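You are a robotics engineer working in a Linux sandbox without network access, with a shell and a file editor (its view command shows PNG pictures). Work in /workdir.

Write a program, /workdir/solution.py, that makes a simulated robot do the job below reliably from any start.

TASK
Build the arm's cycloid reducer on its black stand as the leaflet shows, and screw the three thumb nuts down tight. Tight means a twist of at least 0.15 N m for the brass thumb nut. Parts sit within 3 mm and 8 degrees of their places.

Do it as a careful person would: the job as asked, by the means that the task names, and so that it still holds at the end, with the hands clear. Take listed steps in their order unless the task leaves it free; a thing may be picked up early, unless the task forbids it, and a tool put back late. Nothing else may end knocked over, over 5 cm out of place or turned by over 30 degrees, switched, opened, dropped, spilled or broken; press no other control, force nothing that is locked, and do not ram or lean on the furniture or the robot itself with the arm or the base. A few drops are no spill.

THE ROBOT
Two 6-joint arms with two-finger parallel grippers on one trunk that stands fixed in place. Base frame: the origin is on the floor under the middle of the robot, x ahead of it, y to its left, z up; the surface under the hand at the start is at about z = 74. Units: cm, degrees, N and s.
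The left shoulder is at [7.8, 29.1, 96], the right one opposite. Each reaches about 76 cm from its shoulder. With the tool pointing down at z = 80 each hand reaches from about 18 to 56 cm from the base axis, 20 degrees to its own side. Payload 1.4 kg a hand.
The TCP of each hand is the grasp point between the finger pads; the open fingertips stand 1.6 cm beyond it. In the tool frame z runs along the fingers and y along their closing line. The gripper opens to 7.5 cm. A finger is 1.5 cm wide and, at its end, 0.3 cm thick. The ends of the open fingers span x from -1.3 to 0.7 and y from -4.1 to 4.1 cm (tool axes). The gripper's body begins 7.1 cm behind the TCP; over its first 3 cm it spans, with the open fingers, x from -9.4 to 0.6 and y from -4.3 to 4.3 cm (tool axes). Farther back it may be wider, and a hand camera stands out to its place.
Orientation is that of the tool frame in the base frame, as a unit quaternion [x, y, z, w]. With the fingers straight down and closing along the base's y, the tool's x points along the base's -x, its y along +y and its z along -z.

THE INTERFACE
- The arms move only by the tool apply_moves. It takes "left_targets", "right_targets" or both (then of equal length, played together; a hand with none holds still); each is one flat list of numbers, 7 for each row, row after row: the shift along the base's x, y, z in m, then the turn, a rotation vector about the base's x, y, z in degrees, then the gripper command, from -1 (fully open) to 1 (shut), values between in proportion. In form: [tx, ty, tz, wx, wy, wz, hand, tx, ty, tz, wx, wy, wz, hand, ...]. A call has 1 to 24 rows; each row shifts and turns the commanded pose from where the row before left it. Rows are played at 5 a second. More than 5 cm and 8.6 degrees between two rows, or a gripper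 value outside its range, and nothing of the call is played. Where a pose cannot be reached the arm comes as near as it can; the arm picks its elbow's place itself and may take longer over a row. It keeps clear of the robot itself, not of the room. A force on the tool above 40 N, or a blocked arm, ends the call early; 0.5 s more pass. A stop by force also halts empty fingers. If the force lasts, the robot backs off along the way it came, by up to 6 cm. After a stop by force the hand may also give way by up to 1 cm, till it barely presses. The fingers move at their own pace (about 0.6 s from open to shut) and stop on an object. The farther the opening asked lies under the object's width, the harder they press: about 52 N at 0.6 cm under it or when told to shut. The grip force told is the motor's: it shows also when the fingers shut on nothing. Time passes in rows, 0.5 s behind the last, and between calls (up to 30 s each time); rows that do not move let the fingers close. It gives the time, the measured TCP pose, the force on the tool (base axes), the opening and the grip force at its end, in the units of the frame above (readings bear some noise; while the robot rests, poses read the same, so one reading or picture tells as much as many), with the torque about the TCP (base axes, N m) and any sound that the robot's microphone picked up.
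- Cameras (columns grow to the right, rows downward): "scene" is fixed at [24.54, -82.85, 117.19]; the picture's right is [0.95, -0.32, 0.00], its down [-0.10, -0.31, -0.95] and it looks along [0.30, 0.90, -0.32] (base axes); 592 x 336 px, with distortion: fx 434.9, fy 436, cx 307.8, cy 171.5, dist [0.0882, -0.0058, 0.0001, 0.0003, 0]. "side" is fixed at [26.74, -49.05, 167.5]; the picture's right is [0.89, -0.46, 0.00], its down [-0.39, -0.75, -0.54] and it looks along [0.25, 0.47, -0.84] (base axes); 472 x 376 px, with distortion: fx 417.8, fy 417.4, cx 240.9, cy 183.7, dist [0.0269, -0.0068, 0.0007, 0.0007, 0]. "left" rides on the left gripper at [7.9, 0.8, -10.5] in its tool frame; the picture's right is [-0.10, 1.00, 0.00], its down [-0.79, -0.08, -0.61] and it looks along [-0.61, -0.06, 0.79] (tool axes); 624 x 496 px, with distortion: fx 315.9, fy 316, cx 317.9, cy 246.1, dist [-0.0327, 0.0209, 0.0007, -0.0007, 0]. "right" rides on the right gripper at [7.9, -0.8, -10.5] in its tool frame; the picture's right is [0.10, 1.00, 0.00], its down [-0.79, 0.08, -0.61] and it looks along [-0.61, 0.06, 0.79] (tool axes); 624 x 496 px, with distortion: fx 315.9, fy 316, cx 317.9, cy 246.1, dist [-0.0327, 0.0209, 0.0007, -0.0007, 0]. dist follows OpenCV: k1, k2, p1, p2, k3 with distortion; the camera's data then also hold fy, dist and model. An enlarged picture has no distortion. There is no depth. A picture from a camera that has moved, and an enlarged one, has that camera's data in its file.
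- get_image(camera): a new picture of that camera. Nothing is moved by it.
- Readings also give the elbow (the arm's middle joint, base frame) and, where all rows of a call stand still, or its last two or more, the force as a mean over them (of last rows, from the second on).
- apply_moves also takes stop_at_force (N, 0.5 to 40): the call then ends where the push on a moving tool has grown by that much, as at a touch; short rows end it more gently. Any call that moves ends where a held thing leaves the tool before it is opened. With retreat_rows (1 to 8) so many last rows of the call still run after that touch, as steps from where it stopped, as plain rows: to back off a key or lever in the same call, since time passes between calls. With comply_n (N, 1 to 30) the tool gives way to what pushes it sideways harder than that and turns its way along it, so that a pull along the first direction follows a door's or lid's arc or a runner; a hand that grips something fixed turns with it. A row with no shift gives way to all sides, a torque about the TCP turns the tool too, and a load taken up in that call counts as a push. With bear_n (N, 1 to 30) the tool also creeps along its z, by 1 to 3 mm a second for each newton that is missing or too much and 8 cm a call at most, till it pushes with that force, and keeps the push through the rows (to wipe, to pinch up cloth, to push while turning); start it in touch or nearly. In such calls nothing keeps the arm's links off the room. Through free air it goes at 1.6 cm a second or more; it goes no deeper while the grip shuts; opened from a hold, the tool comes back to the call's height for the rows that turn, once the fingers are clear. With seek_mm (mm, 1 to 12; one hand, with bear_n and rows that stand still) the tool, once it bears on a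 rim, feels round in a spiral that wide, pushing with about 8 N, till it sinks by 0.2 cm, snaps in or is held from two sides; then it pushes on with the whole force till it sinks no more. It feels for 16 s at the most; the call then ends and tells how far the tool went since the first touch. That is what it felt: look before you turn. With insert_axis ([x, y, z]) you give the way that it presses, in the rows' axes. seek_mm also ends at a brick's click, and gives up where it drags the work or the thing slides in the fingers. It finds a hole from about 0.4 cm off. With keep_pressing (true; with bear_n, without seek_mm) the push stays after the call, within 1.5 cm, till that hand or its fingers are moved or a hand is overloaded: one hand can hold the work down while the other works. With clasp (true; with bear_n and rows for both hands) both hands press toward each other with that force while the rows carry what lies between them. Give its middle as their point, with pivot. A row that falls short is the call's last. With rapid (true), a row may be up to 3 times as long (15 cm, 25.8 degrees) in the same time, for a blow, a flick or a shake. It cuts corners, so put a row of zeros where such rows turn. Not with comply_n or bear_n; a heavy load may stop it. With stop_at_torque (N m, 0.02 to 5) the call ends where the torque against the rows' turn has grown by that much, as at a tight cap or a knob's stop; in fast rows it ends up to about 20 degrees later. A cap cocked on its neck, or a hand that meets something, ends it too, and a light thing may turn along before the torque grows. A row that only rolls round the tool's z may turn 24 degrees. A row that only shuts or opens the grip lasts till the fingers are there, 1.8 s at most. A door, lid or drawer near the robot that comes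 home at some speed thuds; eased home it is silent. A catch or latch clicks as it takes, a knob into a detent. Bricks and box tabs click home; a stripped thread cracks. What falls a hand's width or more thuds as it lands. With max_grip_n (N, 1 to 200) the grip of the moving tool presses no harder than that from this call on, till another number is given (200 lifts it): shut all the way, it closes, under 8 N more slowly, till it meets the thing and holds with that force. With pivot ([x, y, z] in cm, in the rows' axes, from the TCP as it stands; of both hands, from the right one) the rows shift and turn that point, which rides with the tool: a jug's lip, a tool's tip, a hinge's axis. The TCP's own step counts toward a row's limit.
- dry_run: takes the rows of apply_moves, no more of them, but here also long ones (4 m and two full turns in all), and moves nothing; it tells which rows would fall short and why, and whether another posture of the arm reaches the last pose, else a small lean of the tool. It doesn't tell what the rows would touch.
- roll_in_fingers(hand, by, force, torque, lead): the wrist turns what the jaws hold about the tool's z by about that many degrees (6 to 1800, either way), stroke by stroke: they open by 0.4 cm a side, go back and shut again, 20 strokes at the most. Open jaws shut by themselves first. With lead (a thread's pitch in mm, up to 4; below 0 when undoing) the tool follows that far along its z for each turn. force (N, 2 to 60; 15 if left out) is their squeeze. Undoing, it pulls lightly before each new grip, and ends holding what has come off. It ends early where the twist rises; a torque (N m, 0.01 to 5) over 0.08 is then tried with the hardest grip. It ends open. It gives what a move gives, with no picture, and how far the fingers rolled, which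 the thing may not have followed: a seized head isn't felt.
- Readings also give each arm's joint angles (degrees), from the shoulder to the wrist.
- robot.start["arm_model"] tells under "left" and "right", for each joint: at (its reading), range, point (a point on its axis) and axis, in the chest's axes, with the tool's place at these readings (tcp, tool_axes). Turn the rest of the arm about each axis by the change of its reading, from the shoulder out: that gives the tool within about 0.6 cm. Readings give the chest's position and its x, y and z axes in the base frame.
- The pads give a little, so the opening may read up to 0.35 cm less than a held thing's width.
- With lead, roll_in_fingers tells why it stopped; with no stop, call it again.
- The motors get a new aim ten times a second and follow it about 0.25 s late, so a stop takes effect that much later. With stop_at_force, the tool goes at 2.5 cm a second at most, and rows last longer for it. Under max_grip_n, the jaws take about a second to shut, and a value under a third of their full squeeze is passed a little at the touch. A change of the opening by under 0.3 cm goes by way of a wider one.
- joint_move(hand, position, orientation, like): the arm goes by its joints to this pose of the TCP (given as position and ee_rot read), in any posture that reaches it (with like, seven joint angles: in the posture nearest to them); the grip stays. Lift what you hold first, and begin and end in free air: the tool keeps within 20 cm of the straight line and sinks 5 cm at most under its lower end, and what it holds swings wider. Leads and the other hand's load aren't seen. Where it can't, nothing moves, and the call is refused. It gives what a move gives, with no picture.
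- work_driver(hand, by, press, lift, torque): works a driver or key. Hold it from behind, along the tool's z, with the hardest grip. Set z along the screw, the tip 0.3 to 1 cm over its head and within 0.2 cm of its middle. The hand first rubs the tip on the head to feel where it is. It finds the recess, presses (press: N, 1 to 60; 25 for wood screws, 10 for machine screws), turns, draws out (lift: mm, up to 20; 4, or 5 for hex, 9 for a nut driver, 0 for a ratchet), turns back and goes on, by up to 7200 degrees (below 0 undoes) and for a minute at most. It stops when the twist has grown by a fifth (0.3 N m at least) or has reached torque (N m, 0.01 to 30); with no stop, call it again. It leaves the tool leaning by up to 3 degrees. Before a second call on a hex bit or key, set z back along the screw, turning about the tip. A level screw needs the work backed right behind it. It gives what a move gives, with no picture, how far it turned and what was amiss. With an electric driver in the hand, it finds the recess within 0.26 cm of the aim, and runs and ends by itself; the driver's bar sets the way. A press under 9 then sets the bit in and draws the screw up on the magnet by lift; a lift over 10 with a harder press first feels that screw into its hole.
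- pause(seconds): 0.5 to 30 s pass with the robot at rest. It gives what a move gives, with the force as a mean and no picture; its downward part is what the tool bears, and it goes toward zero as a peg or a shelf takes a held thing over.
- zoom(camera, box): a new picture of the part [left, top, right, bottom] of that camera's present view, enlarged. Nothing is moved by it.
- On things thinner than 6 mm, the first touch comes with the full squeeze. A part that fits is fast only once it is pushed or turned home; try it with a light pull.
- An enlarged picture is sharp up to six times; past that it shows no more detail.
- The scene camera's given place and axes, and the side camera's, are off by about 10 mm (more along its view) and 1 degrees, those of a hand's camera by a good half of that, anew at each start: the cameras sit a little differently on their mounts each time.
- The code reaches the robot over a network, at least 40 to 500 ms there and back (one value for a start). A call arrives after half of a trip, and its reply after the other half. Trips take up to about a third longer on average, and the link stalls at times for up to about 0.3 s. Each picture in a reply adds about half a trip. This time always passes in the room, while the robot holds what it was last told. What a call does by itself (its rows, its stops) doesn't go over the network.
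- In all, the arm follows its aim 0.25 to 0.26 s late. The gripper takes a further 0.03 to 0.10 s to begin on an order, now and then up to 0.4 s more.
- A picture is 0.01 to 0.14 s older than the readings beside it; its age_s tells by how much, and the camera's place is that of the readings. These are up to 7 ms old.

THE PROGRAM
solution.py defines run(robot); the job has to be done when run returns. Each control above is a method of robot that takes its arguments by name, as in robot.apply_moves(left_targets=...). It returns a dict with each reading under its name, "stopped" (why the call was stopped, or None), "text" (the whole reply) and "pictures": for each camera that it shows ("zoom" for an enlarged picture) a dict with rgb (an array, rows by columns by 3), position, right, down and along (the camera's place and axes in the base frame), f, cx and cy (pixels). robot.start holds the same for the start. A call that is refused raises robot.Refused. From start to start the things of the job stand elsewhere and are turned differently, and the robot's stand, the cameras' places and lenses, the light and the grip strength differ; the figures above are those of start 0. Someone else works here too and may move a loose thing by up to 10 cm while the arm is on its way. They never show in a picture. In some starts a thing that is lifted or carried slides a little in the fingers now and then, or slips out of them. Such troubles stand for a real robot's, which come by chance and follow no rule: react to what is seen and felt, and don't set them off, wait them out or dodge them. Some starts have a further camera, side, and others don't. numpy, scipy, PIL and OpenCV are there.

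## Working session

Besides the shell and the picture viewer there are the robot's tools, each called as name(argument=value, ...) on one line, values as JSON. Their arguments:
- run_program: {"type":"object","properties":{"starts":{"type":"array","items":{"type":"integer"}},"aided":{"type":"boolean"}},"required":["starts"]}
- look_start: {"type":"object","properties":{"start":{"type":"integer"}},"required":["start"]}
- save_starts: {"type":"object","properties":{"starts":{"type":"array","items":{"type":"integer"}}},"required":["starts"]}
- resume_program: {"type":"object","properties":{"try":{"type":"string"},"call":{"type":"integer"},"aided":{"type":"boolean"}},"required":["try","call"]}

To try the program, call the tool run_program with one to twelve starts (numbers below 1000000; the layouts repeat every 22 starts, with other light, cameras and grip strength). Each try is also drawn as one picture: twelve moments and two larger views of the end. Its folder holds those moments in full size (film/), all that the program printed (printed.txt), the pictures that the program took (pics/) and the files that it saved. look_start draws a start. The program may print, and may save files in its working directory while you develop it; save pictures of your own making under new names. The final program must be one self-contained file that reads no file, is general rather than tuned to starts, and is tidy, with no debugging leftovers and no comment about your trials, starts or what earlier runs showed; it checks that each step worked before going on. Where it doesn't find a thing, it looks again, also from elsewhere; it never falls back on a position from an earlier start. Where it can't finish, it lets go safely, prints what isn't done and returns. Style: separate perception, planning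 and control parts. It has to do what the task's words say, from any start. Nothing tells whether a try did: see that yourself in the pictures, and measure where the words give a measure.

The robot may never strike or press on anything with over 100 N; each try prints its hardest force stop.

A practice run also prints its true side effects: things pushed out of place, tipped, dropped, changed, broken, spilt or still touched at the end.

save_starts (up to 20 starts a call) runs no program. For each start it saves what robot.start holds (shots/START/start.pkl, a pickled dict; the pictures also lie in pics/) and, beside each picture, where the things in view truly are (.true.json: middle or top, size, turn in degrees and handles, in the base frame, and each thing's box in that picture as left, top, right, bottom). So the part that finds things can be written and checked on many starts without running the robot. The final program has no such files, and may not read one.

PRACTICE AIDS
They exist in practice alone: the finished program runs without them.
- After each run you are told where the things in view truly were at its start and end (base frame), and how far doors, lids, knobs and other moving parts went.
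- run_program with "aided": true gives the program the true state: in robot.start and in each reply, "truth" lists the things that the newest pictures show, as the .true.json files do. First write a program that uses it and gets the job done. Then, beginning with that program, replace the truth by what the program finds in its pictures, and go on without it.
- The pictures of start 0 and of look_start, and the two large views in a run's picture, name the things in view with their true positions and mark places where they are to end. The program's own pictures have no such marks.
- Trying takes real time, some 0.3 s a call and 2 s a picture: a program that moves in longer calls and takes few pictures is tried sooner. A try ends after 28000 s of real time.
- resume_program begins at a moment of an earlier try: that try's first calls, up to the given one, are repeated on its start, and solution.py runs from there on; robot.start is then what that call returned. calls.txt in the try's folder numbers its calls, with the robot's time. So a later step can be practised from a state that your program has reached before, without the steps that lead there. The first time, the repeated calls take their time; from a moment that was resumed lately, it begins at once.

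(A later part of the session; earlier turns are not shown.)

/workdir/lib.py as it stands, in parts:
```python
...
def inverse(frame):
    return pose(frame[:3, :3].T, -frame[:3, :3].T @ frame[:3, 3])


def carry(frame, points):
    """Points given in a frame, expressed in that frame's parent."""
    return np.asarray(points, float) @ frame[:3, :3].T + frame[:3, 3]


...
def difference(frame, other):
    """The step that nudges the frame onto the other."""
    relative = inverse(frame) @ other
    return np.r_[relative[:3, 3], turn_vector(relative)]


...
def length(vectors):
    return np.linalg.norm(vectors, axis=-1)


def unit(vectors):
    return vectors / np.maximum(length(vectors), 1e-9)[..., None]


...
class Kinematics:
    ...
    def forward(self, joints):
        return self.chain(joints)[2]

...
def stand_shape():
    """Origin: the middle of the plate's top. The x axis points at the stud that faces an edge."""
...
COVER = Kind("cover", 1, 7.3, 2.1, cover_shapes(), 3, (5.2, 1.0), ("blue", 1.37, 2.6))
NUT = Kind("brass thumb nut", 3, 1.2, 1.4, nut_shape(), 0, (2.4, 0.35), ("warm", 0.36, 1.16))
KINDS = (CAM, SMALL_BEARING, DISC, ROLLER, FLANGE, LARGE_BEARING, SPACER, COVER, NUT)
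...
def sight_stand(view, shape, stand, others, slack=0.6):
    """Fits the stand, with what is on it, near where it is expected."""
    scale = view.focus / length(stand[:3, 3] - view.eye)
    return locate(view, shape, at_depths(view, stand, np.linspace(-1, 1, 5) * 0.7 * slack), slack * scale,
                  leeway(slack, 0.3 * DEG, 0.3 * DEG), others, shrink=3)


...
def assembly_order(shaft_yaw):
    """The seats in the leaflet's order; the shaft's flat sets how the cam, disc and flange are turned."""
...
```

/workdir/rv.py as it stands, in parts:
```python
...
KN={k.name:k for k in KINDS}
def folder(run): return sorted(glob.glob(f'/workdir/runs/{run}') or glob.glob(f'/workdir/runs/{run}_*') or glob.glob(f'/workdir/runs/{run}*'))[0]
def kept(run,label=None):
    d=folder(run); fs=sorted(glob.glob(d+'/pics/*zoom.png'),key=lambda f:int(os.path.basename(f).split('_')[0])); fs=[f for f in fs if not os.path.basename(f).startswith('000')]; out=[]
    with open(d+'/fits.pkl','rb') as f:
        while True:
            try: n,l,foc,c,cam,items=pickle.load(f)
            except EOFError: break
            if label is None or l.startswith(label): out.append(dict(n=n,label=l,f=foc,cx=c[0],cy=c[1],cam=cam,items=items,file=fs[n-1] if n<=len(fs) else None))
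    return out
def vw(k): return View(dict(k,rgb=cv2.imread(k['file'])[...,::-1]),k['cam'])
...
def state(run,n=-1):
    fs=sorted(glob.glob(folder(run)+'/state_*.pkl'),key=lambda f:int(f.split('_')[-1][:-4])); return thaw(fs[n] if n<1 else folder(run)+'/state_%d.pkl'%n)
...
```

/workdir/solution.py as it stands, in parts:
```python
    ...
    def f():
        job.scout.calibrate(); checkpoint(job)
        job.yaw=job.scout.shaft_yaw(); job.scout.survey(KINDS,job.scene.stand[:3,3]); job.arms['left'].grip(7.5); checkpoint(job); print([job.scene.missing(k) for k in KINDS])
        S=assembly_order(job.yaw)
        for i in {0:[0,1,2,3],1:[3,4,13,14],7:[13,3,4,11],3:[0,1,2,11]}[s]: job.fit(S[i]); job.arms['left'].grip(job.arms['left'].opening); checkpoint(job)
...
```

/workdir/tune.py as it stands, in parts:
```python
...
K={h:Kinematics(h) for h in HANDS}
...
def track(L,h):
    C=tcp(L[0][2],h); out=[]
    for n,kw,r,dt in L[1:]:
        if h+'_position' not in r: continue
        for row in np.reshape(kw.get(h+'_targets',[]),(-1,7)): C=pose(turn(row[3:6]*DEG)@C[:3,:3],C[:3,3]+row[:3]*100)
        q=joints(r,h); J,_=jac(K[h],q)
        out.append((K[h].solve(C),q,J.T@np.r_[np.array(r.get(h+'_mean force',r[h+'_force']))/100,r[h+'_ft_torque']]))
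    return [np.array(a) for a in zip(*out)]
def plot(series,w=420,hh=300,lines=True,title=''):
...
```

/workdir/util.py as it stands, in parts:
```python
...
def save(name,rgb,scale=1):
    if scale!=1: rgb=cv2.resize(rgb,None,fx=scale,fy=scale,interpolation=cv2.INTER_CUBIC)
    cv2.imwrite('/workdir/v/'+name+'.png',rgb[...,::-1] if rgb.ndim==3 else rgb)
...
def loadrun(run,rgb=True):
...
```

```bash
cd /workdir; awk '/plan/{p=1} p' runs/013_start0/notes.txt | grep -v "glide\|plan\|best turn" | cut -d' ' -f2- | cut -c1-175 | sed -E 's/([0-9]\.[0-9][0-9])[0-9]/\1/g'; grep shaft runs/013_start*/notes.txt | cut -c1-250; tail -qn1 runs/013*/notes.txt
```

```text
p36 t126 inspect eccentric cam 0.77 121 (41.97 18.92 73.78) (-0.09 -0.33)
p36 t126 pick eccentric cam left moved (-0.03 -0.01 0) 8.82 joints (-15.58 37.56 17.31 27.28 4.61 -35.30)
p36 t130 gripped 1.60 (0.22 -0.20 1.95)
p37 t131 load eccentric cam 0.78 83 (-0.13 0.01 -0.02) (0.23 0.23 0.03)
p37 t131 checkpoint
p38 t137   sight 0.73 297 (-0.1 -0.16 -0.03 -0.00 0.00 -0.00) held 0.79 (-0.00 -0.00 0.01) (-0.14 0.11 -0.10)
p38 t137 line eccentric cam gap 1.26 miss (0.14 -0.27) twist (0.03 0.34 -0.36)
p39 t138   sight 0.74 238 (-0.10 -0.17 -0.04 -0.00 0.00 -0.00) held 0.80 (-0.00 -0.00 0.01) (-0.10 0.14 -0.03)
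p39 t138 line eccentric cam gap 0.30 miss (-0.02 -0.07) twist (-0.03 -0.21 0.03)
p39 t141   wiggle (-0.04 -0.21 -0.07) miss (-0.09 0.07 0.11 -0.15 -0.08 -0.11) sag (0.04 -0.05 -0.2 0.08 0.01 0.00)
p40 t141   sight 0.74 245 (0.00 -0.08 -0.02 -0.00 -0.00 -0.00) held 0.81 (-0.00 -0.00 0.02) (-0.07 0.21 -0.08)
p40 t141 line eccentric cam gap 0.36 miss (0.00 -0.01) twist (0.16 -0.25 0.17)
p41 t143   sight 0.73 232 (-0.01 0.02 -0.06 -0.00 0.00 -0) held 0.80 (-0.00 -0.00 0.02) (-0.11 0.24 -0.10)
p41 t143 sunk 0.10 F (0.8 -0.5 1.4)
p41 t147   jiggle 1.50 went (-0.14 0.15 -0.84) F (-4.2 0.9 0.1)
p42 t147   sight 0.71 226 (-0.01 0.00 0.03 -0.00 -0 -0) held 0.81 (-0.00 -0.00 0.01) (-0.11 0.09 -0.09)
p42 t147 sunk 0.99 F (-4.2 0.9 0.1)
p43 t147   sight 0.74 226 (-0.03 -0.01 0.01 -0.00 0 -0.00) held 0.78 (-0.00 -0.00 0.01) (-0.10 0.08 -0.11)
p43 t147 line eccentric cam gap 0.32 miss (0.23 -0.24) twist (-0.60 -1.34 -0.36)
p43 t149   wiggle (-0.64 -0.34 0.31) miss (-0.00 -0.09 0.35 -0.44 -0.15 0.03) sag (0.04 -0.05 -0.2 0.08 0.01 0.00)
p44 t149   sight 0.72 224 (0.02 -0.04 -0.01 -0.00 -0.00 -0) held 0.78 (-0.00 -0.00 0.01) (-0.16 0.01 0.06)
p44 t149 line eccentric cam gap 0.42 miss (0.09 -0.08) twist (-0.20 -1.03 -0.03)
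p44 t152   wiggle (-0.26 -0.09 0.01) miss (-0.01 0.10 0.39 -0.68 -0.20 -0.05) sag (0.04 -0.05 -0.2 0.08 0.01 0.00)
p45 t152   sight 0.73 225 (-0.02 -0.07 0.00 -0.00 -0.00 -0.00) held 0.78 (-0.00 -0.00 0.01) (-0.16 -0.00 0.11)
p45 t152 line eccentric cam gap 0.67 miss (0.07 -0.12) twist (-0.23 -0.92 0.07)
p45 t154   wiggle (-0.27 -0.19 -0.10) miss (0.06 0.06 -0.07 -0.24 -0.23 0.04) sag (0.04 -0.05 -0.2 0.08 0.01 0.00)
p46 t154   sight 0.72 225 (-0.05 -0.10 0.02 -0.00 -0.00 -0.00) held 0.81 (-0.00 -0.00 0.01) (-0.14 0.02 0.04)
p46 t154 line eccentric cam gap 0.68 miss (0.06 -0.12) twist (-0.25 -0.89 -0.05)
p46 t156   wiggle (-0.24 -0.24 0.01) miss (0.01 -0.02 0.14 -0.38 -0.17 0.03) sag (0.04 -0.05 -0.2 0.08 0.01 0.00)
p47 t156   sight 0.73 227 (-0.01 -0.06 -0.01 -0.00 -0 -0.00) held 0.82 (-0.00 -0.00 0.01) (-0.11 0.13 -0.03)
p47 t156 line eccentric cam gap 0.75 miss (0.06 -0.13) twist (-0.23 -0.89 -0.06)
p48 t158   sight 0.72 224 (-0.10 -0.15 0.05 -0.00 -0.00 -0.00) held 0.79 (-0.00 -0.00 0.01) (-0.05 0.10 -0.07)
p48 t158 line eccentric cam gap 0.29 miss (-0.04 -0.18) twist (-0.17 -0.12 -0.1)
p48 t160   wiggle (-0.11 -0.54 0.00) miss (-0.04 -0.06 -0.06 -0.18 -0.22 0.08) sag (0.04 -0.05 -0.2 0.08 0.01 0.00)
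p49 t160   sight 0.73 243 (-0.07 -0.15 0.00 -0.00 -0.00 -0.00) held 0.79 (-0.00 -0.00 0.01) (-0.09 0.02 -0.03)
p49 t160 line eccentric cam gap 0.23 miss (0.07 -0.14) twist (-0.00 -0.42 -0.11)
p49 t163   wiggle (-0.28 -0.26 0.06) miss (0.00 -0.00 0.06 -0.21 -0.26 0.01) sag (0.04 -0.05 -0.2 0.08 0.01 0.00)
p50 t163   sight 0.72 242 (-0.08 -0.13 0.01 -0.00 -0 -0.00) held 0.80 (-0.00 -0.00 0.01) (-0.10 0.07 -0.05)
p50 t163 line eccentric cam gap 0.24 miss (0.02 -0.09) twist (0.09 -0.32 -0.00)
p50 t165   wiggle (-0.14 -0.21 -0.02) miss (-0.05 0.01 -0.07 -0.08 -0.05 -0.00) sag (0.04 -0.05 -0.2 0.08 0.01 0.00)
p51 t165   sight 0.73 243 (-0.06 -0.11 0.01 -0.00 -0.00 -0.00) held 0.82 (-0.00 -0.00 0.01) (-0.12 0.07 -0.04)
p51 t165 line eccentric cam gap 0.23 miss (0.06 -0.05) twist (0.20 -0.44 -0.00)
p52 t167   sight 0.70 236 (-0.03 -0.03 -0.02 0 -0 -0.00) held 0.82 (-0.00 -0.00 0.01) (-0.13 0.04 -0.00)
p52 t167 sunk 0.17 F (2.3 -0.9 1.1)
p52 t171   jiggle 1.50 went (0.00 -0.01 -0.71) F (-2.7 -0.1 0.9)
p53 t171   sight 0.69 230 (-0.02 -0.02 -0.01 0 -0.00 -0.00) held 0.73 (-0.00 -0.00 -0.00) (-0.01 0.10 0.00)
p53 t171 sunk 0.91 F (-2.7 -0.1 0.9)
p53 t172   press 0.06 3 went (-0.02 0.00 -0.02) F (0.8 0.2 4.4) lag (0.00 1.52 1.12 -0.56 -0.02 0.05)
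p53 t172 lowered 0.03
p54 t175 fitted eccentric cam 0.71 113 (0.00 0.05 0.05) (0.13 -0.18 -0.22) cam (0.01 0.00 -0.07)
p54 t177 checkpoint
p55 t180 inspect small red bearing 0.79 433 (26.83 -0.90 73.97) (0.03 0.29)
p55 t180 pick small red bearing left moved (0.38 0.35 0) 0.00 joints (-55.72 37.15 18.23 24.62 -2.18 -1.30)
p55 t184 gripped 2.46 (0.06 0.03 1.91)
p56 t185 load small red bearing 0.78 407 (0.10 0.01 -0.00) (-0.10 0.22 0.02)
p56 t185 checkpoint
p57 t189   sight 0.68 356 (0.01 -0.00 -0.03 0.00 -0 0.00) held 0.83 (-0.00 -0.00 0.00) (-0.02 -0.02 -0.03)
p57 t189 line small red bearing gap 1.13 miss (0.24 -0.46) twist (-0.11 0.06 0)
p58 t191   sight 0.70 328 (-0.09 -0.19 -0.00 -0 0.00 -0.00) held 0.84 (-0.00 -0.00 0.00) (0.02 -0.03 -0.03)
p58 t191 line small red bearing gap 0.34 miss (-0.15 -0.11) twist (-0.05 -0.06 0)
p58 t193   wiggle (0.16 -0.48 -0.10) miss (-0.02 -0.02 0.14 -0.36 -0.00 -0.16) sag (0.01 -0.02 -0.26 0.12 -0.03 -0.01)
p59 t193   sight 0.70 297 (-0.04 -0.14 -0.00 0.00 0 -0.00) held 0.84 (-0.00 -0.00 -0.00) (0.03 -0.03 -0.04)
p59 t193 line small red bearing gap 0.37 miss (0.10 -0.04) twist (0.23 -0.67 -0.00)
p59 t195   wiggle (-0.23 0.03 0.00) miss (-0.00 0.04 0.08 -0.28 0.14 0.01) sag (0.01 -0.02 -0.26 0.12 -0.03 -0.01)
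p60 t195   sight 0.69 298 (-0.01 -0.08 -0.00 0.00 -0 -0.00) held 0.84 (-0.00 -0.00 0.00) (-0.00 -0.02 -0.03)
p60 t195 line small red bearing gap 0.44 miss (0.09 -0.00) twist (0.34 -0.65 -0.00)
p60 t197   wiggle (-0.17 0.12 0.03) miss (-0.03 0.03 0.56 -0.87 0.11 0.03) sag (0.01 -0.02 -0.26 0.12 -0.03 -0.01)
p61 t197   sight 0.68 316 (-0.01 -0.09 -0.02 0.00 -0 -0.00) held 0.81 (-0.00 -0.00 0) (0.06 -0.00 -0.00)
p61 t197 line small red bearing gap 0.68 miss (0.17 -0.04) twist (0.28 -0.75 -0.00)
p61 t200   wiggle (-0.36 0.13 0.03) miss (-0.03 0.01 0.08 -0.07 0.05 0.06) sag (0.01 -0.02 -0.26 0.12 -0.03 -0.01)
p62 t200   sight 0.67 344 (-0.00 -0.06 0.00 0.00 -0 -0) held 0.81 (-0.00 -0.00 0.00) (0.02 -0.03 -0.03)
p62 t200 line small red bearing gap 0.71 miss (0.00 0.03) twist (0.43 -0.38 -0.00)
p63 t202   sight 0.66 285 (-0.01 -0.10 -0.01 0 0.00 -0.00) held 0.85 (-0.00 -0.00 0.00) (0.00 -0.03 -0.03)
p63 t202 sunk 0.43 F (-8 3.9 -0.4)
p63 t203   press 0.57 3 went (-0.03 0.07 -0.56) F (2.4 -0.4 5.5) lag (-0.02 1.60 1.66 -1.09 -0.02 -0.02)
p63 t203 lowered 0.00
p64 t206 fitted small red bearing 0.73 370 (-0.06 0.02 0.01) (0.01 0.02 0) cam (-0.01 -0.03 -0.06)
p64 t208 checkpoint
p65 t215 inspect lobed disc 0.74 604 (56.15 38.76 73.78) (0.05 -0.58)
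p65 t215 pick lobed disc left moved (0.28 0.18 0) 0.29 joints (6.92 64.16 -33.92 59.25 21.62 -84.53)
p65 t222 gripped 5.59 (0.49 -0.12 1.77)
p66 t223 load lobed disc 0.71 588 (-0.03 0.10 -0.06) (0.04 0.14 -0.01)
p66 t223 checkpoint
p67 t228   sight 0.67 313 (0.00 -0.06 -0.00 0.00 -0 -0.00) held 0.79 (0.00 0.00 -0.01) (0.02 0.00 0.01)
p67 t228 line lobed disc gap 1.30 miss (0.34 -0.08) twist (0.36 0.18 -0.02)
p68 t230   sight 0.66 324 (0.10 0.10 0.01 0.00 -0.00 0.00) held 0.80 (-0 0.00 -0.01) (-0.00 -0.01 0.00)
p68 t230 line lobed disc gap 0.24 miss (0.06 0.05) twist (-0.08 -0.36 0.43)
p68 t232   wiggle (0.00 0.30 -0.39) miss (-0.13 0.08 0.04 -0.35 0.35 -0.04) sag (0.00 0.02 -0.37 0.20 0.00 0.00)
p69 t232   sight 0.65 321 (0.12 0.08 0.05 -0 -0.00 0.00) held 0.80 (-0.00 0.00 -0.01) (-0.00 -0.03 0.01)
p69 t232 line lobed disc gap 0.27 miss (0.12 0.00) twist (-0.15 -0.48 0.12)
p69 t235   wiggle (-0.23 0.21 -0.07) miss (0.11 0.07 -0.18 -0.25 0.07 0.01) sag (0.00 0.02 -0.37 0.20 0.00 0.00)
p70 t235   sight 0.66 313 (0.05 -0.08 0.02 -0.00 -0.00 -0.00) held 0.80 (-0.00 0.00 -0.01) (-0.00 -0.05 0.01)
p70 t235 line lobed disc gap 0.28 miss (0.12 -0.06) twist (-0.31 -0.43 -0.04)
p70 t237   wiggle (-0.32 0.03 0.05) miss (-0.03 0.15 -0.15 -0.20 0.08 -0.04) sag (0.00 0.02 -0.37 0.20 0.00 0.00)
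p71 t237   sight 0.65 312 (0.03 -0.06 0.04 -0 -0.00 -0.00) held 0.81 (0.00 0.00 -0.01) (-0.00 -0.04 0.03)
p71 t237 line lobed disc gap 0.28 miss (0.08 -0.01) twist (-0.18 -0.33 0.02)
p71 t240   wiggle (-0.18 0.11 -0.00) miss (-0.06 0.06 0.16 -0.62 0.19 -0.07) sag (0.00 0.02 -0.37 0.20 0.00 0.00)
p72 t240   sight 0.66 307 (0.03 -0.04 0.04 -0 -0.00 -0.00) held 0.80 (-0.00 0.00 -0.01) (-0.00 -0.05 0.03)
p72 t240 line lobed disc gap 0.38 miss (0.17 -0.02) twist (-0.22 -0.55 0.01)
p72 t242   wiggle (-0.37 0.20 0.03) miss (-0.11 0.01 0.02 -0.48 0.20 -0.15) sag (0.00 0.02 -0.37 0.20 0.00 0.00)
p73 t242   sight 0.66 307 (0.03 -0.04 0.04 -0 -0.00 -0.00) held 0.80 (-0.00 0.00 -0.01) (-0.00 -0.05 0.03)
p73 t242 line lobed disc gap 0.41 miss (0.17 -0.05) twist (-0.32 -0.53 0.11)
p73 t244   wiggle (-0.37 0.15 -0.08) miss (-0.16 0.05 -0.03 -0.45 0.19 -0.14) sag (0.00 0.02 -0.37 0.20 0.00 0.00)
p74 t244   sight 0.66 306 (0.03 -0.04 0.05 -0 -0.00 -0.00) held 0.79 (-0 0.00 -0.01) (-0.00 -0.07 0.04)
p74 t244 line lobed disc gap 0.42 miss (0.18 -0.06) twist (-0.34 -0.57 0.09)
p74 t247   wiggle (-0.42 0.14 -0.06) miss (-0.00 0.07 0.24 -0.50 0.10 0.14) sag (0.00 0.02 -0.37 0.20 0.00 0.00)
p75 t247   sight 0.69 298 (0.00 -0.07 0.04 0 -0.00 -0.00) held 0.80 (-0.00 0.00 -0.01) (-0.00 -0.07 0.05)
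p75 t247 line lobed disc gap 0.58 miss (0.08 -0.01) twist (-0.21 -0.29 -0.10)
p76 t248   sight 0.57 398 (0.04 -0.00 0.00 0.00 -0.00 0) held 0.79 (-0.00 0.00 -0.00) (-0.01 -0.08 0.05)
p76 t248 sunk 0.27 F (-6 4.7 1)
p76 t250   press 0.32 0 went (0.01 0.07 -0.01) F (-4.2 3 3.2) lag (-0.10 1.09 0.86 -1.04 0.06 -0.07)
p76 t254   jiggle 3 went (-0.01 0.02 -0.03) F (6.8 -4.4 5.2)
p76 t257   jiggle 6 went (-0.05 0.01 -0.64) F (-2.8 3.4 4.8)
p76 t257 lowered -0.38
p77 t260 fitted lobed disc 0.79 526 (-0.07 0.02 -0.00) (-0.04 -0.13 -2.73) cam (0.05 -0.03 -0.04)
p77 t262 checkpoint
p78 t268 inspect bronze roller 0.72 185 (37.17 2.9 73.86) (-0.03 0.08)
p78 t268 pick bronze roller left moved (0.16 0.30 0) -0.00 joints (-40.44 40.20 11.47 24.29 -1.60 -3.08)
p78 t274 gripped 1.11 (0.31 0.06 2.60)
p79 t275 load bronze roller 0.76 151 (0.01 0.04 -0.10) (-1.59 0.14 0.44)
p79 t275 checkpoint
p80 t279   sight 0.43 1314 (-0.02 0.06 -0.06 0.00 -0.00 -0.00) held 0.77 (-0.01 -0.00 -0.00) (-0.00 -0.17 -0.23)
p80 t279 line bronze roller gap 1.31 miss (0.17 -0.18) twist (0.56 -0.17 -0.00)
p81 t280   sight 0.44 1217 (-0.12 -0.14 -0.05 0.00 -0.00 -0.01) held 0.80 (-0.01 -0.00 0.00) (-0.06 -0.31 -0.42)
p81 t280 line bronze roller gap 0.33 miss (-0.13 -0.26) twist (0.03 0.11 0.00)
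p81 t283   wiggle (0.01 -0.79 -0.23) miss (-0.04 0.10 -0.08 -0.05 -0.08 -0.13) sag (0.00 -0.02 -0.26 0.08 0.01 0.02)
p82 t283   sight 0.44 1194 (-0.11 -0.12 -0.01 0.00 -0.00 -0.01) held 0.79 (-0.01 -0 0.01) (-0.09 -0.33 -0.45)
p82 t283 line bronze roller gap 0.34 miss (0.01 -0.08) twist (0.56 -0.3 -0.00)
p82 t285   wiggle (-0.09 -0.18 -0.05) miss (-0.16 -0.01 0.57 -0.53 -0.05 -0.20) sag (0.00 -0.02 -0.26 0.08 0.01 0.02)
p83 t285   sight 0.43 1255 (-0.08 -0.06 -0.04 0.00 -0.00 -0.01) held 0.81 (-0.01 0.00 0.00) (-0.11 -0.38 -0.52)
p83 t285 line bronze roller gap 0.57 miss (-0.02 -0.00) twist (0.73 -0.12 -0)
p84 t287   sight 0.43 1115 (-0.04 0.01 -0.07 0.00 0 -0.00) held 0.77 (-0.02 -0.00 -0.00) (-0.07 -0.43 -0.59)
p84 t287 sunk 0.49 F (-4.3 1 0.3)
p84 t289   press 0.15 0 went (0.04 0.00 -0.33) F (0.5 -1 1.3) lag (-0.03 0.59 0.63 -0.35 0.04 -0.01)
p84 t289 lowered -0.18
p85 t292 fitted bronze roller 0.76 176 (-0 -0.00 0.00) (-0.68 -0.03 -0) cam (-0.00 0.00 -0.00)
p85 t294 checkpoint
p85 t294 real 534.48 cpu 31.62
runs/013_start0/notes.txt:c48 p25 t76 shaft [[-89.536 [0.712 0.768]] [-158.146 [0.533 0.528]] [-173.261 [0.546 0.453]] [-90.243 [0.712 0.779]] [-107.552 [0.494 0.661]] [-109.853 [0.470 0.652]]]
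runs/013_start1/notes.txt:c48 p25 t80 shaft [[-90.776 [0.778 0.690]] [166.866 [0.468 0.278]] [-153.119 [0.445 0.503]] [-91.720 [0.775 0.688]] [-92.527 [0.757 0.675]] [-105.838 [0.343 0.570]]]
runs/013_start3/notes.txt:c48 p25 t69 shaft [[-88.579 [0.724 0.144]] [-162.550 [0.578 0.137]] [-148.577 [0.538 0.170]] [-101.680 [0.105 0.614]] [-121.070 [0.107 0.594]] [-91.052 [0.089 0.690]]]
runs/013_start7/notes.txt:c53 p26 t85 shaft [[-89.482 [0.710 0.680]] [-89.819 [0.701 0.698]] [89.238 [0.285 0.170]] [-88.693 [0.537 0.708]] [-161.114 [0.227 0.550]] [-148.845 [0.222 0.509]]]
c196 p85 t294 real 534.484 cpu 31.623
c125 p57 t200 real 323.744 cpu 30.350
c220 p99 t320 real 563.581 cpu 55.455
c178 p76 t261 real 441.846 cpu 34.653
```

```bash
cd /workdir; cat > nv.sh <<'E'
#!/bin/bash
# nv.sh run pattern [width]
grep -E "$2" $(ls -d /workdir/runs/$1 /workdir/runs/$1_* 2>/dev/null | head -1)/notes.txt | cut -d' ' -f2- | sed -E 's/([0-9]\.[0-9][0-9])[0-9]/\1/g; s/-?0\.00\b/0/g; s/\b0\././g; s/  +/ /g' | cut -c1-${3:-150}
E
chmod +x nv.sh; ./nv.sh 013_start1 'inspect|load|line|sunk|fitted|sight ' | tail -12; echo; ./nv.sh 013_start7 'inspect|load|sunk|fitted|line out|lowered|gripped'; echo;  ./nv.sh 013_start3 'inspect|load|sunk|fitted|lowered|set down|gripped'; ./nv.sh 013_start3 scan 1000 | sed -E 's/\.[0-9]+( |\))/\1/g; s/bronze //g; s/white //g; s/brass thumb //g; s/ False//g' | cut -c1-200; python rv.py 013_start3 scan .33
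```

```text
p55 t194 load white spacer .57 174 (.12 0 .06) (.56 .15 -.29)
p56 t198 sight .65 672 (.33 .27 .20 0 0 0) held .59 (0 0 -.01) (.25 .16 .34)
p56 t198 line white spacer gap .10 miss (.83 .51) twist (.68 -1.21 0)
p57 t200 sight .09 583 (.11 -.57 .85 0 -.01 0) held .57 (0 0 0) (.29 .15 .32)
 File "/workdir/devrun.py", line 42, in guarded
 File "solution.py", line 10, in f
 File "/workdir/lib.py", line 1705, in fit
 File "/workdir/lib.py", line 1762, in insert
 File "/workdir/lib.py", line 1780, in enter
 gap = self.line_up(arm, seat, entry)
 File "/workdir/lib.py", line 1796, in line_up
 File "/workdir/lib.py", line 1655, in sight_seat

p42 t156 inspect white spacer .70 230 (36.86 17.95 73.94) (.07 .48)
p42 t160 gripped 1.48 (.15 .02 2.22)
p43 t162 load white spacer .58 193 (.01 0 0) (-.05 .09 .01)
p47 t170 sunk .66 F (-4.9 -1.8 -.5)
p47 t173 lowered .02
p48 t175 fitted white spacer .68 188 (-.07 .01 .10) (-.19 -.15 -0) cam (-.02 .02 -.12)
p49 t181 inspect bronze roller .70 184 (54.83 16.99 74.86) (-.01 .34)
p49 t186 gripped 1.06 (.58 -.13 2.41)
p50 t187 load bronze roller .72 157 (0 .03 -.09) (-1.53 -1.84 .31)
p54 t196 sunk .54 F (-2.8 -1 -1.1)
p54 t197 lowered -.19
p55 t200 fitted bronze roller .70 184 (-.04 .01 .06) (0 -.19 0) cam (0 .01 -.07)
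p56 t205 inspect bronze roller .71 184 (45.82 13.89 73.87) (.09 .29)
p56 t211 gripped 1.06 (.29 -.10 2.26)
p57 t212 load bronze roller .70 147 (-.01 0 -.13) (-.04 -.24 0)
p60 t219 sunk .52 F (0 .7 .3)
p60 t220 lowered -.27
p61 t223 fitted bronze roller .73 185 (-.02 0 .01) (-.04 -.08 -0) cam (-.01 0 -.02)
p62 t228 inspect output flange .69 296 (12.98 52.52 74.07) (.33 -.71)
p62 t231 gripped 2.39 (.35 .21 3.85)
p63 t233 load output flange .75 255 (-.02 .01 0) (-1.49 -.16 -11.08)
p64 t236 line output flange gap .86 miss (.54 .13) twist (.47 -.3 -.29)
p65 t238 line output flange gap .06 miss (.01 -.03) twist (.06 -.55 .13)
p66 t239 sunk .72 F (-3.7 -1.4 0)
p67 t239 line output flange gap -.15 miss (0 -.03) twist (.35 -1.47 .42)
p68 t241 line output flange gap .25 miss (.12 0) twist (.25 -.05 .09)
p69 t243 line output flange gap .25 miss (.11 .02) twist (.29 -.02 0)
p70 t245 line output flange gap .25 miss (.13 .01) twist (.28 -.06 .17)
p71 t247 line output flange gap .24 miss (.11 .01) twist (.29 -.03 .2)
p72 t249 line output flange gap .24 miss (.13 .04) twist (.38 -.06 .14)
p73 t251 line output flange gap .25 miss (.16 .05) twist (.39 -.14 -.01)
p74 t253 line output flange gap .25 miss (.11 .03) twist (.35 -.02 .04)
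p75 t255 sunk .69 F (-5.8 -2.3 .5)
p75 t257 lowered 0
p76 t259 fitted output flange .80 294 (.01 0 .03) (.56 .79 .02) cam (0 .03 -.01)

p56 t199 inspect eccentric cam .78 121 (47.17 32.21 73.73) (0 -.81)
p56 t202 gripped 1.59 (.15 -.11 1.90)
p57 t203 load eccentric cam .75 87 (-.07 .02 -.08) (-.29 .06 .39)
p60 t211 sunk .27 F (4.9 -1.8 2.2)
p65 t218 sunk -.06 F (-2.6 1.1 1.8)
p66 t222 sunk .86 F (.4 -.6 0)
p66 t223 lowered -.01
p67 t226 fitted eccentric cam .86 113 (-.01 .01 .03) (.28 .06 0) cam (.02 .02 -.03)
p68 t230 inspect small red bearing .78 434 (42.97 28.38 73.69) (.22 -.66)
p68 t234 gripped 2.48 (.14 -.01 1.91)
p69 t235 load small red bearing .75 406 (.04 .01 0) (-.19 .13 .04)
p75 t248 sunk .49 F (1.7 -.4 .4)
p75 t249 lowered -.03
p76 t252 fitted small red bearing .76 369 (-.04 .04 .01) (0 0 -0) cam (.01 -.02 -.05)
p77 t257 inspect lobed disc .78 604 (32.48 36.95 73.72) (.41 -1.16)
p77 t262 gripped 5.58 (.19 -.03 1.87)
p78 t264 load lobed disc .74 592 (0 .11 -.02) (.39 -.06 .29)
p83 t275 sunk .62 F (-3.4 1 .7)
p83 t275 lowered -.02
p84 t278 fitted lobed disc .78 544 (-.05 -.06 -.01) (0 -.03 -.66) cam (-.07 -.02 0)
p86 t286 inspect output flange .77 299 (61.98 13.10 73.68) (-.02 -.40)
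p86 t293 gripped 2.36 (1.34 .08 4.05)
p87 t294 load output flange .78 248 (-.01 -.01 -.08) (.37 -.11 -.20)
p93 t306 sunk .19 F (-3.3 2.1 .2)
p94 t310 sunk .83 F (-1.2 .8 .1)
p98 t315 sunk .28 F (-.4 -.7 .6)
p98 t316 lowered 0
p99 t319 fitted output flange .84 291 (-.02 0 .06) (.16 -.03 -2.21) cam (-.01 .04 -.05)
p26 t72 scan (31 6 74) [[large black bearing (35 16 73) ] [roller (31 11 73) ] [spacer (38 1 73) ] [spacer (34  73) ]]
p27 t75 scan (46 -11 74) [[nut (50 -19 73) ] [nut (53 -7 73) ] [spacer (58 -16 73) ]]
p28 t79 scan (62 9 74) [[nut (64 5 73) ]]
p29 t83 scan (31 -9 74) [[spacer (38 1 73) ] [spacer (34  73) ] [roller (34 -17 73) ] [roller (23 -5 73) ]]
p30 t86 scan (63 -5 74) [[nut (64 4 73) ] [roller (64 -6 73) ] [roller (79 -8 74)  True]]
p31 t90 scan (54 9 74) [[nut (64 5 73) ] [roller (48 22 73) ]]
p32 t93 scan (53 9 74) [[nut (64 5 73) ] [roller (48 22 73) ]]
p33 t97 scan (46 -22 74) [[roller (46 -31 73) ] [nut (52 -7 73) ] [spacer (58 -16 73) ] [roller (54 -24 73) ] [nut (50 -19 73) ]]
p34 t101 scan (29 -17 74) [[roller (23 -5 73) ] [roller (34 -17 73) ]]
p35 t108 scan (41 25 74) [[large black bearing (35 17 73) ] [eccentric cam (47 32 73) ] [roller (48 22 73) ] [small red bearing (43 28 73) ]]
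p36 t112 scan (29 25 74) [[lobed disc (32 36 73) ] [large black bearing (35 17 73) ] [small red bearing (43 28 73) ] [roller (31 12 73) ]]
p37 t116 scan (56 34 74) [[cover (65 27 73) ] [roller (48 23 73) ]]
p38 t119 scan (39 37 74) [[eccentric cam (47 32 73) ] [roller (48 23 73) ] [small red bearing (42 28 73) ]]
p39 t124 scan (25 6 74) [[roller (32 11 73) ] [roller (23 -5 74) ] [spacer (34  74) ]]
p40 t128 scan (28 31 74) [[lobed disc (32 37 73) ] [large black bearing (35 17 73) ] [small red bearing (42 28 73) ]]
p41 t132 scan (26 18 74) [[large black bearing (35 17 73) ] [roller (31 12 73) ]]
p42 t136 scan (71 28 74) [[cover (65 27 73) ]]
p43 t145 scan (64 -20 74) [[roller (59 -27 73) ] [roller (64 -6 73) ] [spacer (58 -16 73) ] [roller (79 -6 74)  True] [small red bearing (82 -30 74) ] [spacer (78 -19 73) ] [roller (80 -31 73) ] [roll
p44 t150 scan (30 -25 74) [[roller (34 -17 73) ]]
p45 t153 scan (55 -32 74) [[roller (59 -28 73) ] [roller (54 -24 73) ]]
p46 t157 scan (27 -21 74) [[roller (46 -31 73) ] [roller (34 -17 73) ]]
p47 t160 scan (40 -32 74) [[nut (50 -19 73) ] [roller (46 -31 73) ] [roller (53 -24 73) ]]
p48 t165 scan (56 9 74) [[cover (65 27 73) ] [nut (64 5 73) ]]
p49 t170 scan (28 -27 74) [[roller (34 -17 73) ]]
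p50 t172 scan (26 -26 74) [[roller (34 -17 73) ]]
p51 t179 scan (28 38 74) [[lobed disc (32 37 73) ] [small red bearing (42 28 73) ]]
p52 t182 scan (56 43 74) []
p53 t186 scan (27 30 74) [[lobed disc (32 36 73) ] [large black bearing (35 17 73) ]]
p54 t190 scan (43 44 74) [[eccentric cam (47 32 73) ]]
p55 t193 scan (69 38 74) []
p85 t283 scan (54 9 74) [[output flange (62 13 73) ] [nut (64 5 73) ] [roller (64 -5 73) ]]
```

View /workdir/v/a.png

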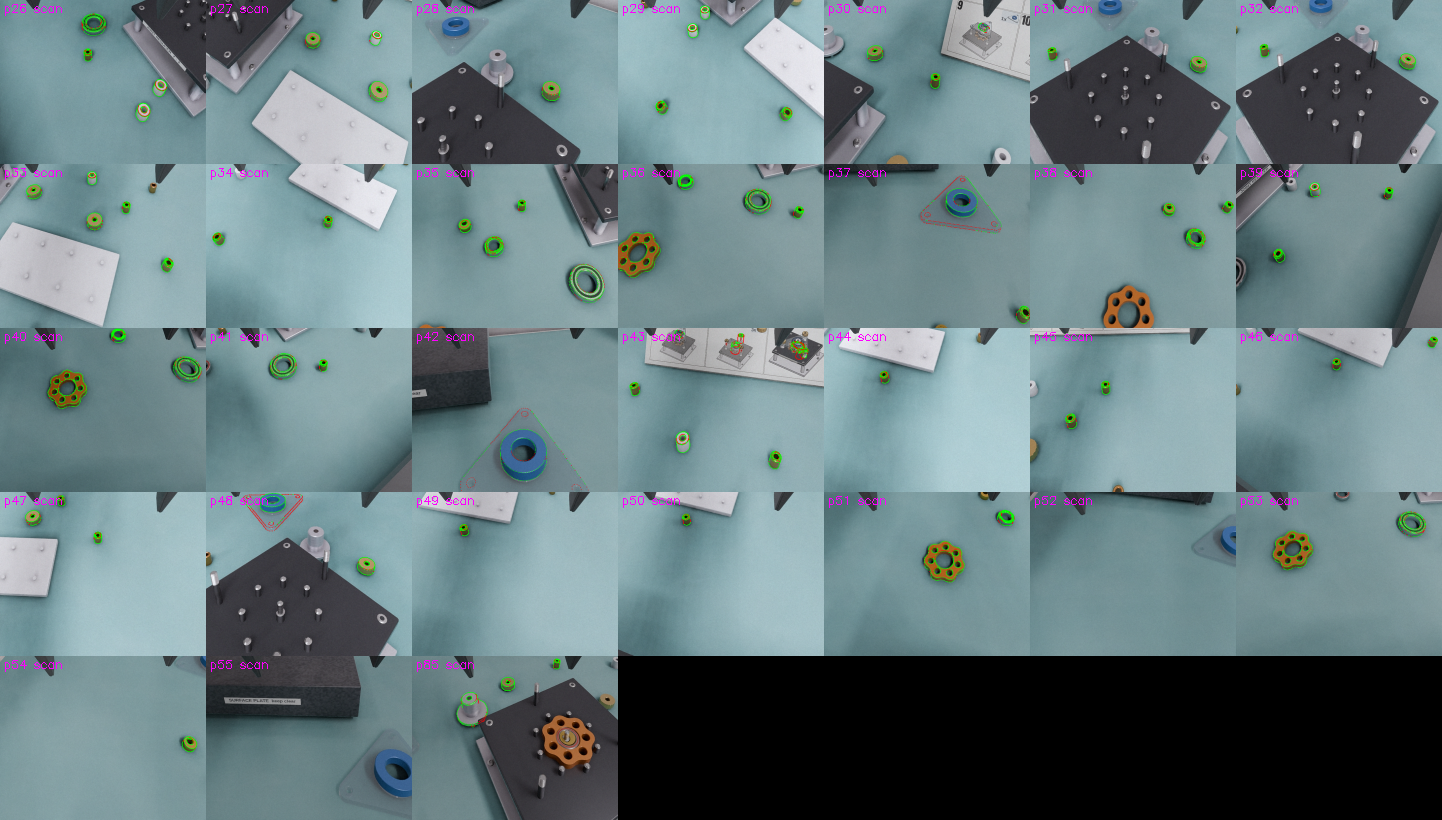

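```bash
cd /workdir; ./nv.sh 013_start1 'glide|best turn|plan' 170| tail -7;  ./nv.sh 013_start1 'calibration 18' 400; python rv.py 013_start1 55,56,57 .7; cat > t14.py <<'E'
from rv import *
import re
for s in (0,1,3,7):
  for h in HANDS:
    G=[];W=[];cur=None
    for l in open(folder('013_start%d'%s)+'/notes.txt'):
        v=[np.array(x.split(),float) for x in re.findall(r'\(([-0-9. ]+)\)',l)]
        if ' glide' in l:
            cur=l.split()[4]
            if cur==h and int(l.split()[5])<6: G.append(v[1])
        if ' wiggle' in l and cur==h: W.append(v[1]+v[2])
    if W: print(s,h,len(W),'need bias',np.mean(W,0).round(2),np.std(W,0).round(2),'short glide',len(G),np.mean(G,0).round(2),np.std(G,0).round(2))
E
python t14.py
```

```text
p53 t186 plan white spacer [[right .37 False] [right .38 False] [right .41 False]] [[left 2.97] [right .21]]
p53 t189 glide right 10 miss (.11 -.35 .63 -.75 -.35 .15) (-.01 -.01 -.06) F (5.3 .2 -1.1)
p54 t191 glide right 4 miss (-.09 -.18 .04 -.13 .25 -.21) (-.09 .01 -.15) F (1.4 -.3 2.1)
p54 t194 glide right 4 miss (.02 -.05 .01 -.07 -.01 0) (-.03 -.01 -.05) F (-1.3 -1 -1.9)
p55 t194 best turn .52
p55 t198 glide right 12 miss (-.12 .54 -2.67 .86 .38 -.14) (-.42 -.17 -.84) F (-.6 .5 -.7)
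p56 t200 glide right 5 miss (0 1.63 -3.40 1.53 -.04 -.06) (-.15 -.04 -.07) F (-6.9 -3.4 1.7)
p21 t72 calibration 18 (.67 .82 .55 .45 .40 .71) [(53.00 -4.46 80) (-.48 -.64 .98 .26 .36 .73 -0 .04 -.03 -.11 -.06 -0 .10 -.07 .10 .61 .01 .12) (-.23 -.37 .76 2.23 -1.84 2.61 -0 .01 .02 .01 -.52 -0 .07 .04 .15 -.05 .11 .05)]
0 left 21 need bias [-0.02  0.01 -0.16 -0.22  0.   -0.03] [0.07 0.08 0.24 0.2  0.16 0.09] short glide 24 [-0.02  0.04  0.  ] [0.09 0.08 0.11]
1 right 1 need bias [ 0.1   0.12  0.16 -0.04 -0.05 -0.05] [0. 0. 0. 0. 0. 0.] short glide 20 [-0.06 -0.03 -0.09] [0.1  0.07 0.25]
3 left 9 need bias [-0.04 -0.02 -0.   -0.15  0.12 -0.08] [0.04 0.06 0.18 0.22 0.11 0.11] short glide 26 [-0.07  0.04 -0.09] [0.13 0.09 0.23]
7 left 8 need bias [ 0.05  0.04 -0.15 -0.2  -0.09 -0.01] [0.09 0.04 0.05 0.06 0.06 0.1 ] short glide 24 [ 0.    0.01 -0.13] [0.12 0.07 0.16]
```

View /workdir/v/a.png

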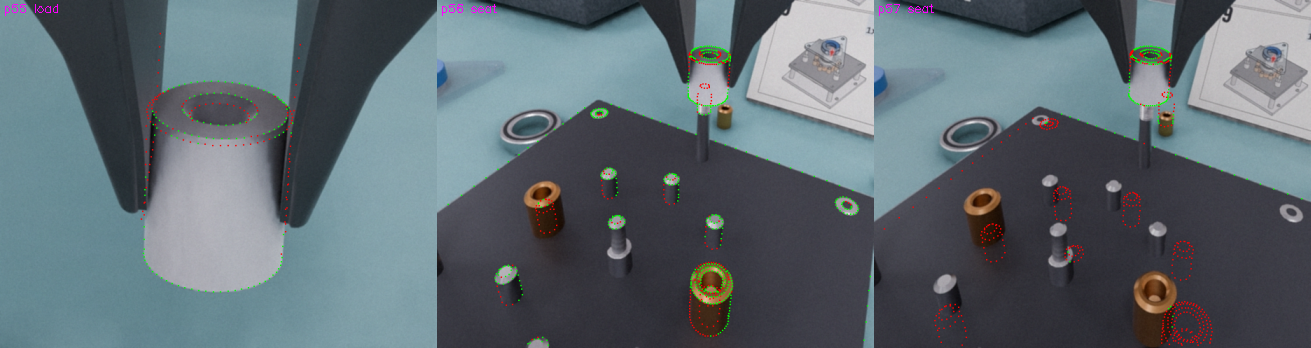

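```bash
cd /workdir; python - <<'E'
from rv import *
L=loadrun('013_start1',False); c,q,t=track(L,'right')
for a,b in list(zip(c,q))[-3:]: print(a/DEG,b/DEG,K['right'].forward(a)[:3,3],K['right'].forward(b)[:3,3])
print([r['text'] for n,k,r,d in L if n=='apply_moves'][-1][:900])
for k in kept('013_start1','seat')[-2:]:
    v=vw(k); S=state('013_start1').scene.stand; f=sight_stand(v,stand_shape(),S,[],1.5); print(f.support,difference(S,f.frame))
ser=[]
for s in (0,1,3,7):
  for h in HANDS:
    c,q,t=track(loadrun('013_start%d'%s,False),h); m=np.r_[True,np.abs(np.diff(c,axis=0)).max(1)>1e-4]; ser.append((c[m,2]/DEG,(q-c)[m,2]/DEG))
save('a',plot(ser,700,300,False,'elbow q-c vs c'))
E
```

```text
[ 4.671 44.988 -4.084 17.457  1.463 -2.421] [ 4.587 45.793 -3.374 16.922  1.607 -2.412] [ 57.78 -25.53  80.4 ] [ 57.342 -25.599  79.399]
[ 26.158  66.524 -64.571  56.362   0.123   1.628] [ 25.953  66.745 -62.406  55.953   0.308   1.405] [59.59 -3.5  88.92] [59.168 -3.903 87.502]
[ 26.342  73.502 -74.905  61.249   0.615   1.879] [ 26.028  70.634 -70.273  58.817   0.388   1.593] [59.56 -3.12 87.11] [59.792 -3.47  87.711]
time: 200.3
left_position: [24.22, 56.32, 99.33]
left_ee_rot: [-0.466, 0.878, 0.053, 0.097]
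left_force: [-0.5, -1.0, 0.2]
left_ft_torque: [0.05, 0.0, 0.01]
left_finger_gap: 7.5
left_grip_force: 0.0
left_joint angles: [-55.3, 8.3, 0.0, 91.8, 67.2, 90.2, 0.6]
left_elbow: [9.31, 34.78, 122.09]
right_position: [59.79, -3.47, 87.71]
right_ee_rot: [-0.205, 0.942, 0.066, 0.258]
right_force: [-6.9, -3.4, 1.7]
right_ft_torque: [0.04, -0.07, 0.03]
right_finger_gap: 1.48
right_grip_force: 41.8
right_joint angles: [26.0, 70.6, 0.0, 19.7, 58.8, 89.6, 1.6]
right_elbow: [30.2, -18.22, 104.81]
right joints allow a turn about the tool's z of: [120.0, -120.0]
chest position: [0.0, 0.02, 96.0]
chest axes: [[1.0, 0.0, 0.0], [0.0, 1.0, 0.0], [0.0, 0.0, 1.0]]
0.5866561024434114 [ 0.334  0.271  0.208 -0.002 -0.002  0.   ]
0.5764901312436123 [ 0.862  0.647  0.291 -0.001  0.001  0.002]
```

View /workdir/v/a.png

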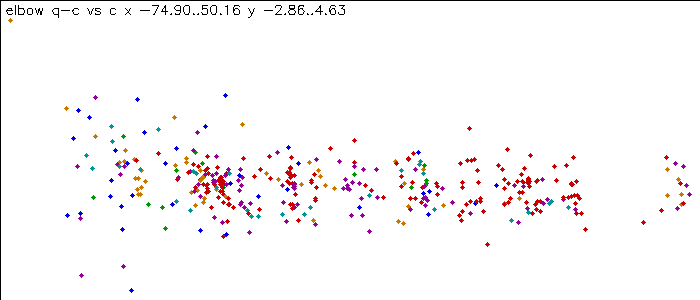

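```bash
cd /workdir; cat > t15.py <<'E'
from rv import *
import sys
R={}
for d in sorted(sum((glob.glob('runs/%s_*'%a) for a in sys.argv[1:]),[])):
    if not os.path.exists(d+'/fits.pkl'): continue
    for k in kept(d[5:]):
        if k['label'] not in('seat','fitted'): continue
        S=k['items'][0][1]; n,F=k['items'][1]; kind=KN[n]; rel=inverse(S)@F
        seats=[s for s in assembly_order(-np.pi/2) if s.kind is kind] if 'assembly_order' in globals() else [s for s in SEATS if s.kind is kind]
        seat=min(seats,key=lambda s:length(s.frame[:2,3]-rel[:2,3]))
        if rel[2,3]>{CAM:.6}.get(kind,(seat.entries[0] if hasattr(seat,'entries') else seat.entry)-.4): continue
        eye=carry(inverse(S),k['cam'][:3,3]); sight=rel[:3,3]-eye; u=unit(sight*[1,1,0]); e=rel[:3,3]-seat.frame[:3,3]
        if kind is CAM: e=carry(rel,[-.2,0,0])
        sc=1-(e@u)/(sight@u); z=eye[2]+sight[2]*sc
        R.setdefault((n,k['label']),[]).append([e@u,e@np.cross(EZ,u),(sc-1)*100,z-seat.height,rel[:3,2]@u/DEG,rel[:3,2]@np.cross(EZ,u)/DEG])
print('away side scale% z lean')
for n,a in sorted(R.items()): a=np.array(a); print(n,len(a),np.median(a,0).round(2),a.std(0).round(2))
E
python t15.py 013
```

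```text
away side scale% z lean
('bronze roller', 'fitted') 5 [-0.02 -0.    0.17 -0.   -0.39 -0.06] [0.03 0.01 0.25 0.01 0.14 0.25]
('bronze roller', 'seat') 5 [-0.06 -0.    0.53  0.57  0.9   0.06] [0.   0.01 0.09 0.06 0.21 0.57]
('eccentric cam', 'fitted') 2 [-0.03  0.02  0.31  0.01 -0.26 -0.02] [0.02 0.   0.2  0.02 0.04 0.05]
('eccentric cam', 'seat') 2 [-0.06  0.02  0.57  0.03  0.4   0.3 ] [0.01 0.01 0.13 0.04 0.   0.7 ]
('lobed disc', 'fitted') 2 [-0.03 -0.01  0.29 -0.04  0.08 -0.02] [0.03 0.06 0.23 0.02 0.05 0.05]
('lobed disc', 'seat') 1 [-0.08  0.02  0.69  0.31  0.94  0.07] [0. 0. 0. 0. 0. 0.]
('output flange', 'fitted') 2 [-0.01 -0.01  0.03  0.05 -0.51  0.05] [0.02 0.01 0.18 0.01 0.46 0.11]
('output flange', 'seat') 8 [-0.01  0.02  0.04  0.5   1.29 -0.09] [0.03 0.02 0.27 0.23 0.49 0.33]
('small red bearing', 'fitted') 2 [-0.06  0.    0.61 -0.06  0.01 -0.  ] [0.   0.01 0.06 0.01 0.02 0.  ]
('small red bearing', 'seat') 2 [-0.06 -0.01  0.62  0.46  1.13  0.52] [0.   0.01 0.04 0.03 0.27 0.02]
('white spacer', 'fitted') 1 [-0.07 -0.02  0.77 -0.   -0.22  0.11] [0. 0. 0. 0. 0. 0.]
('white spacer', 'seat') 2 [ 0.21  0.35 -1.53  3.57  1.37 -0.41] [0.29 0.38 2.33 0.34 0.45 0.4 ]
```

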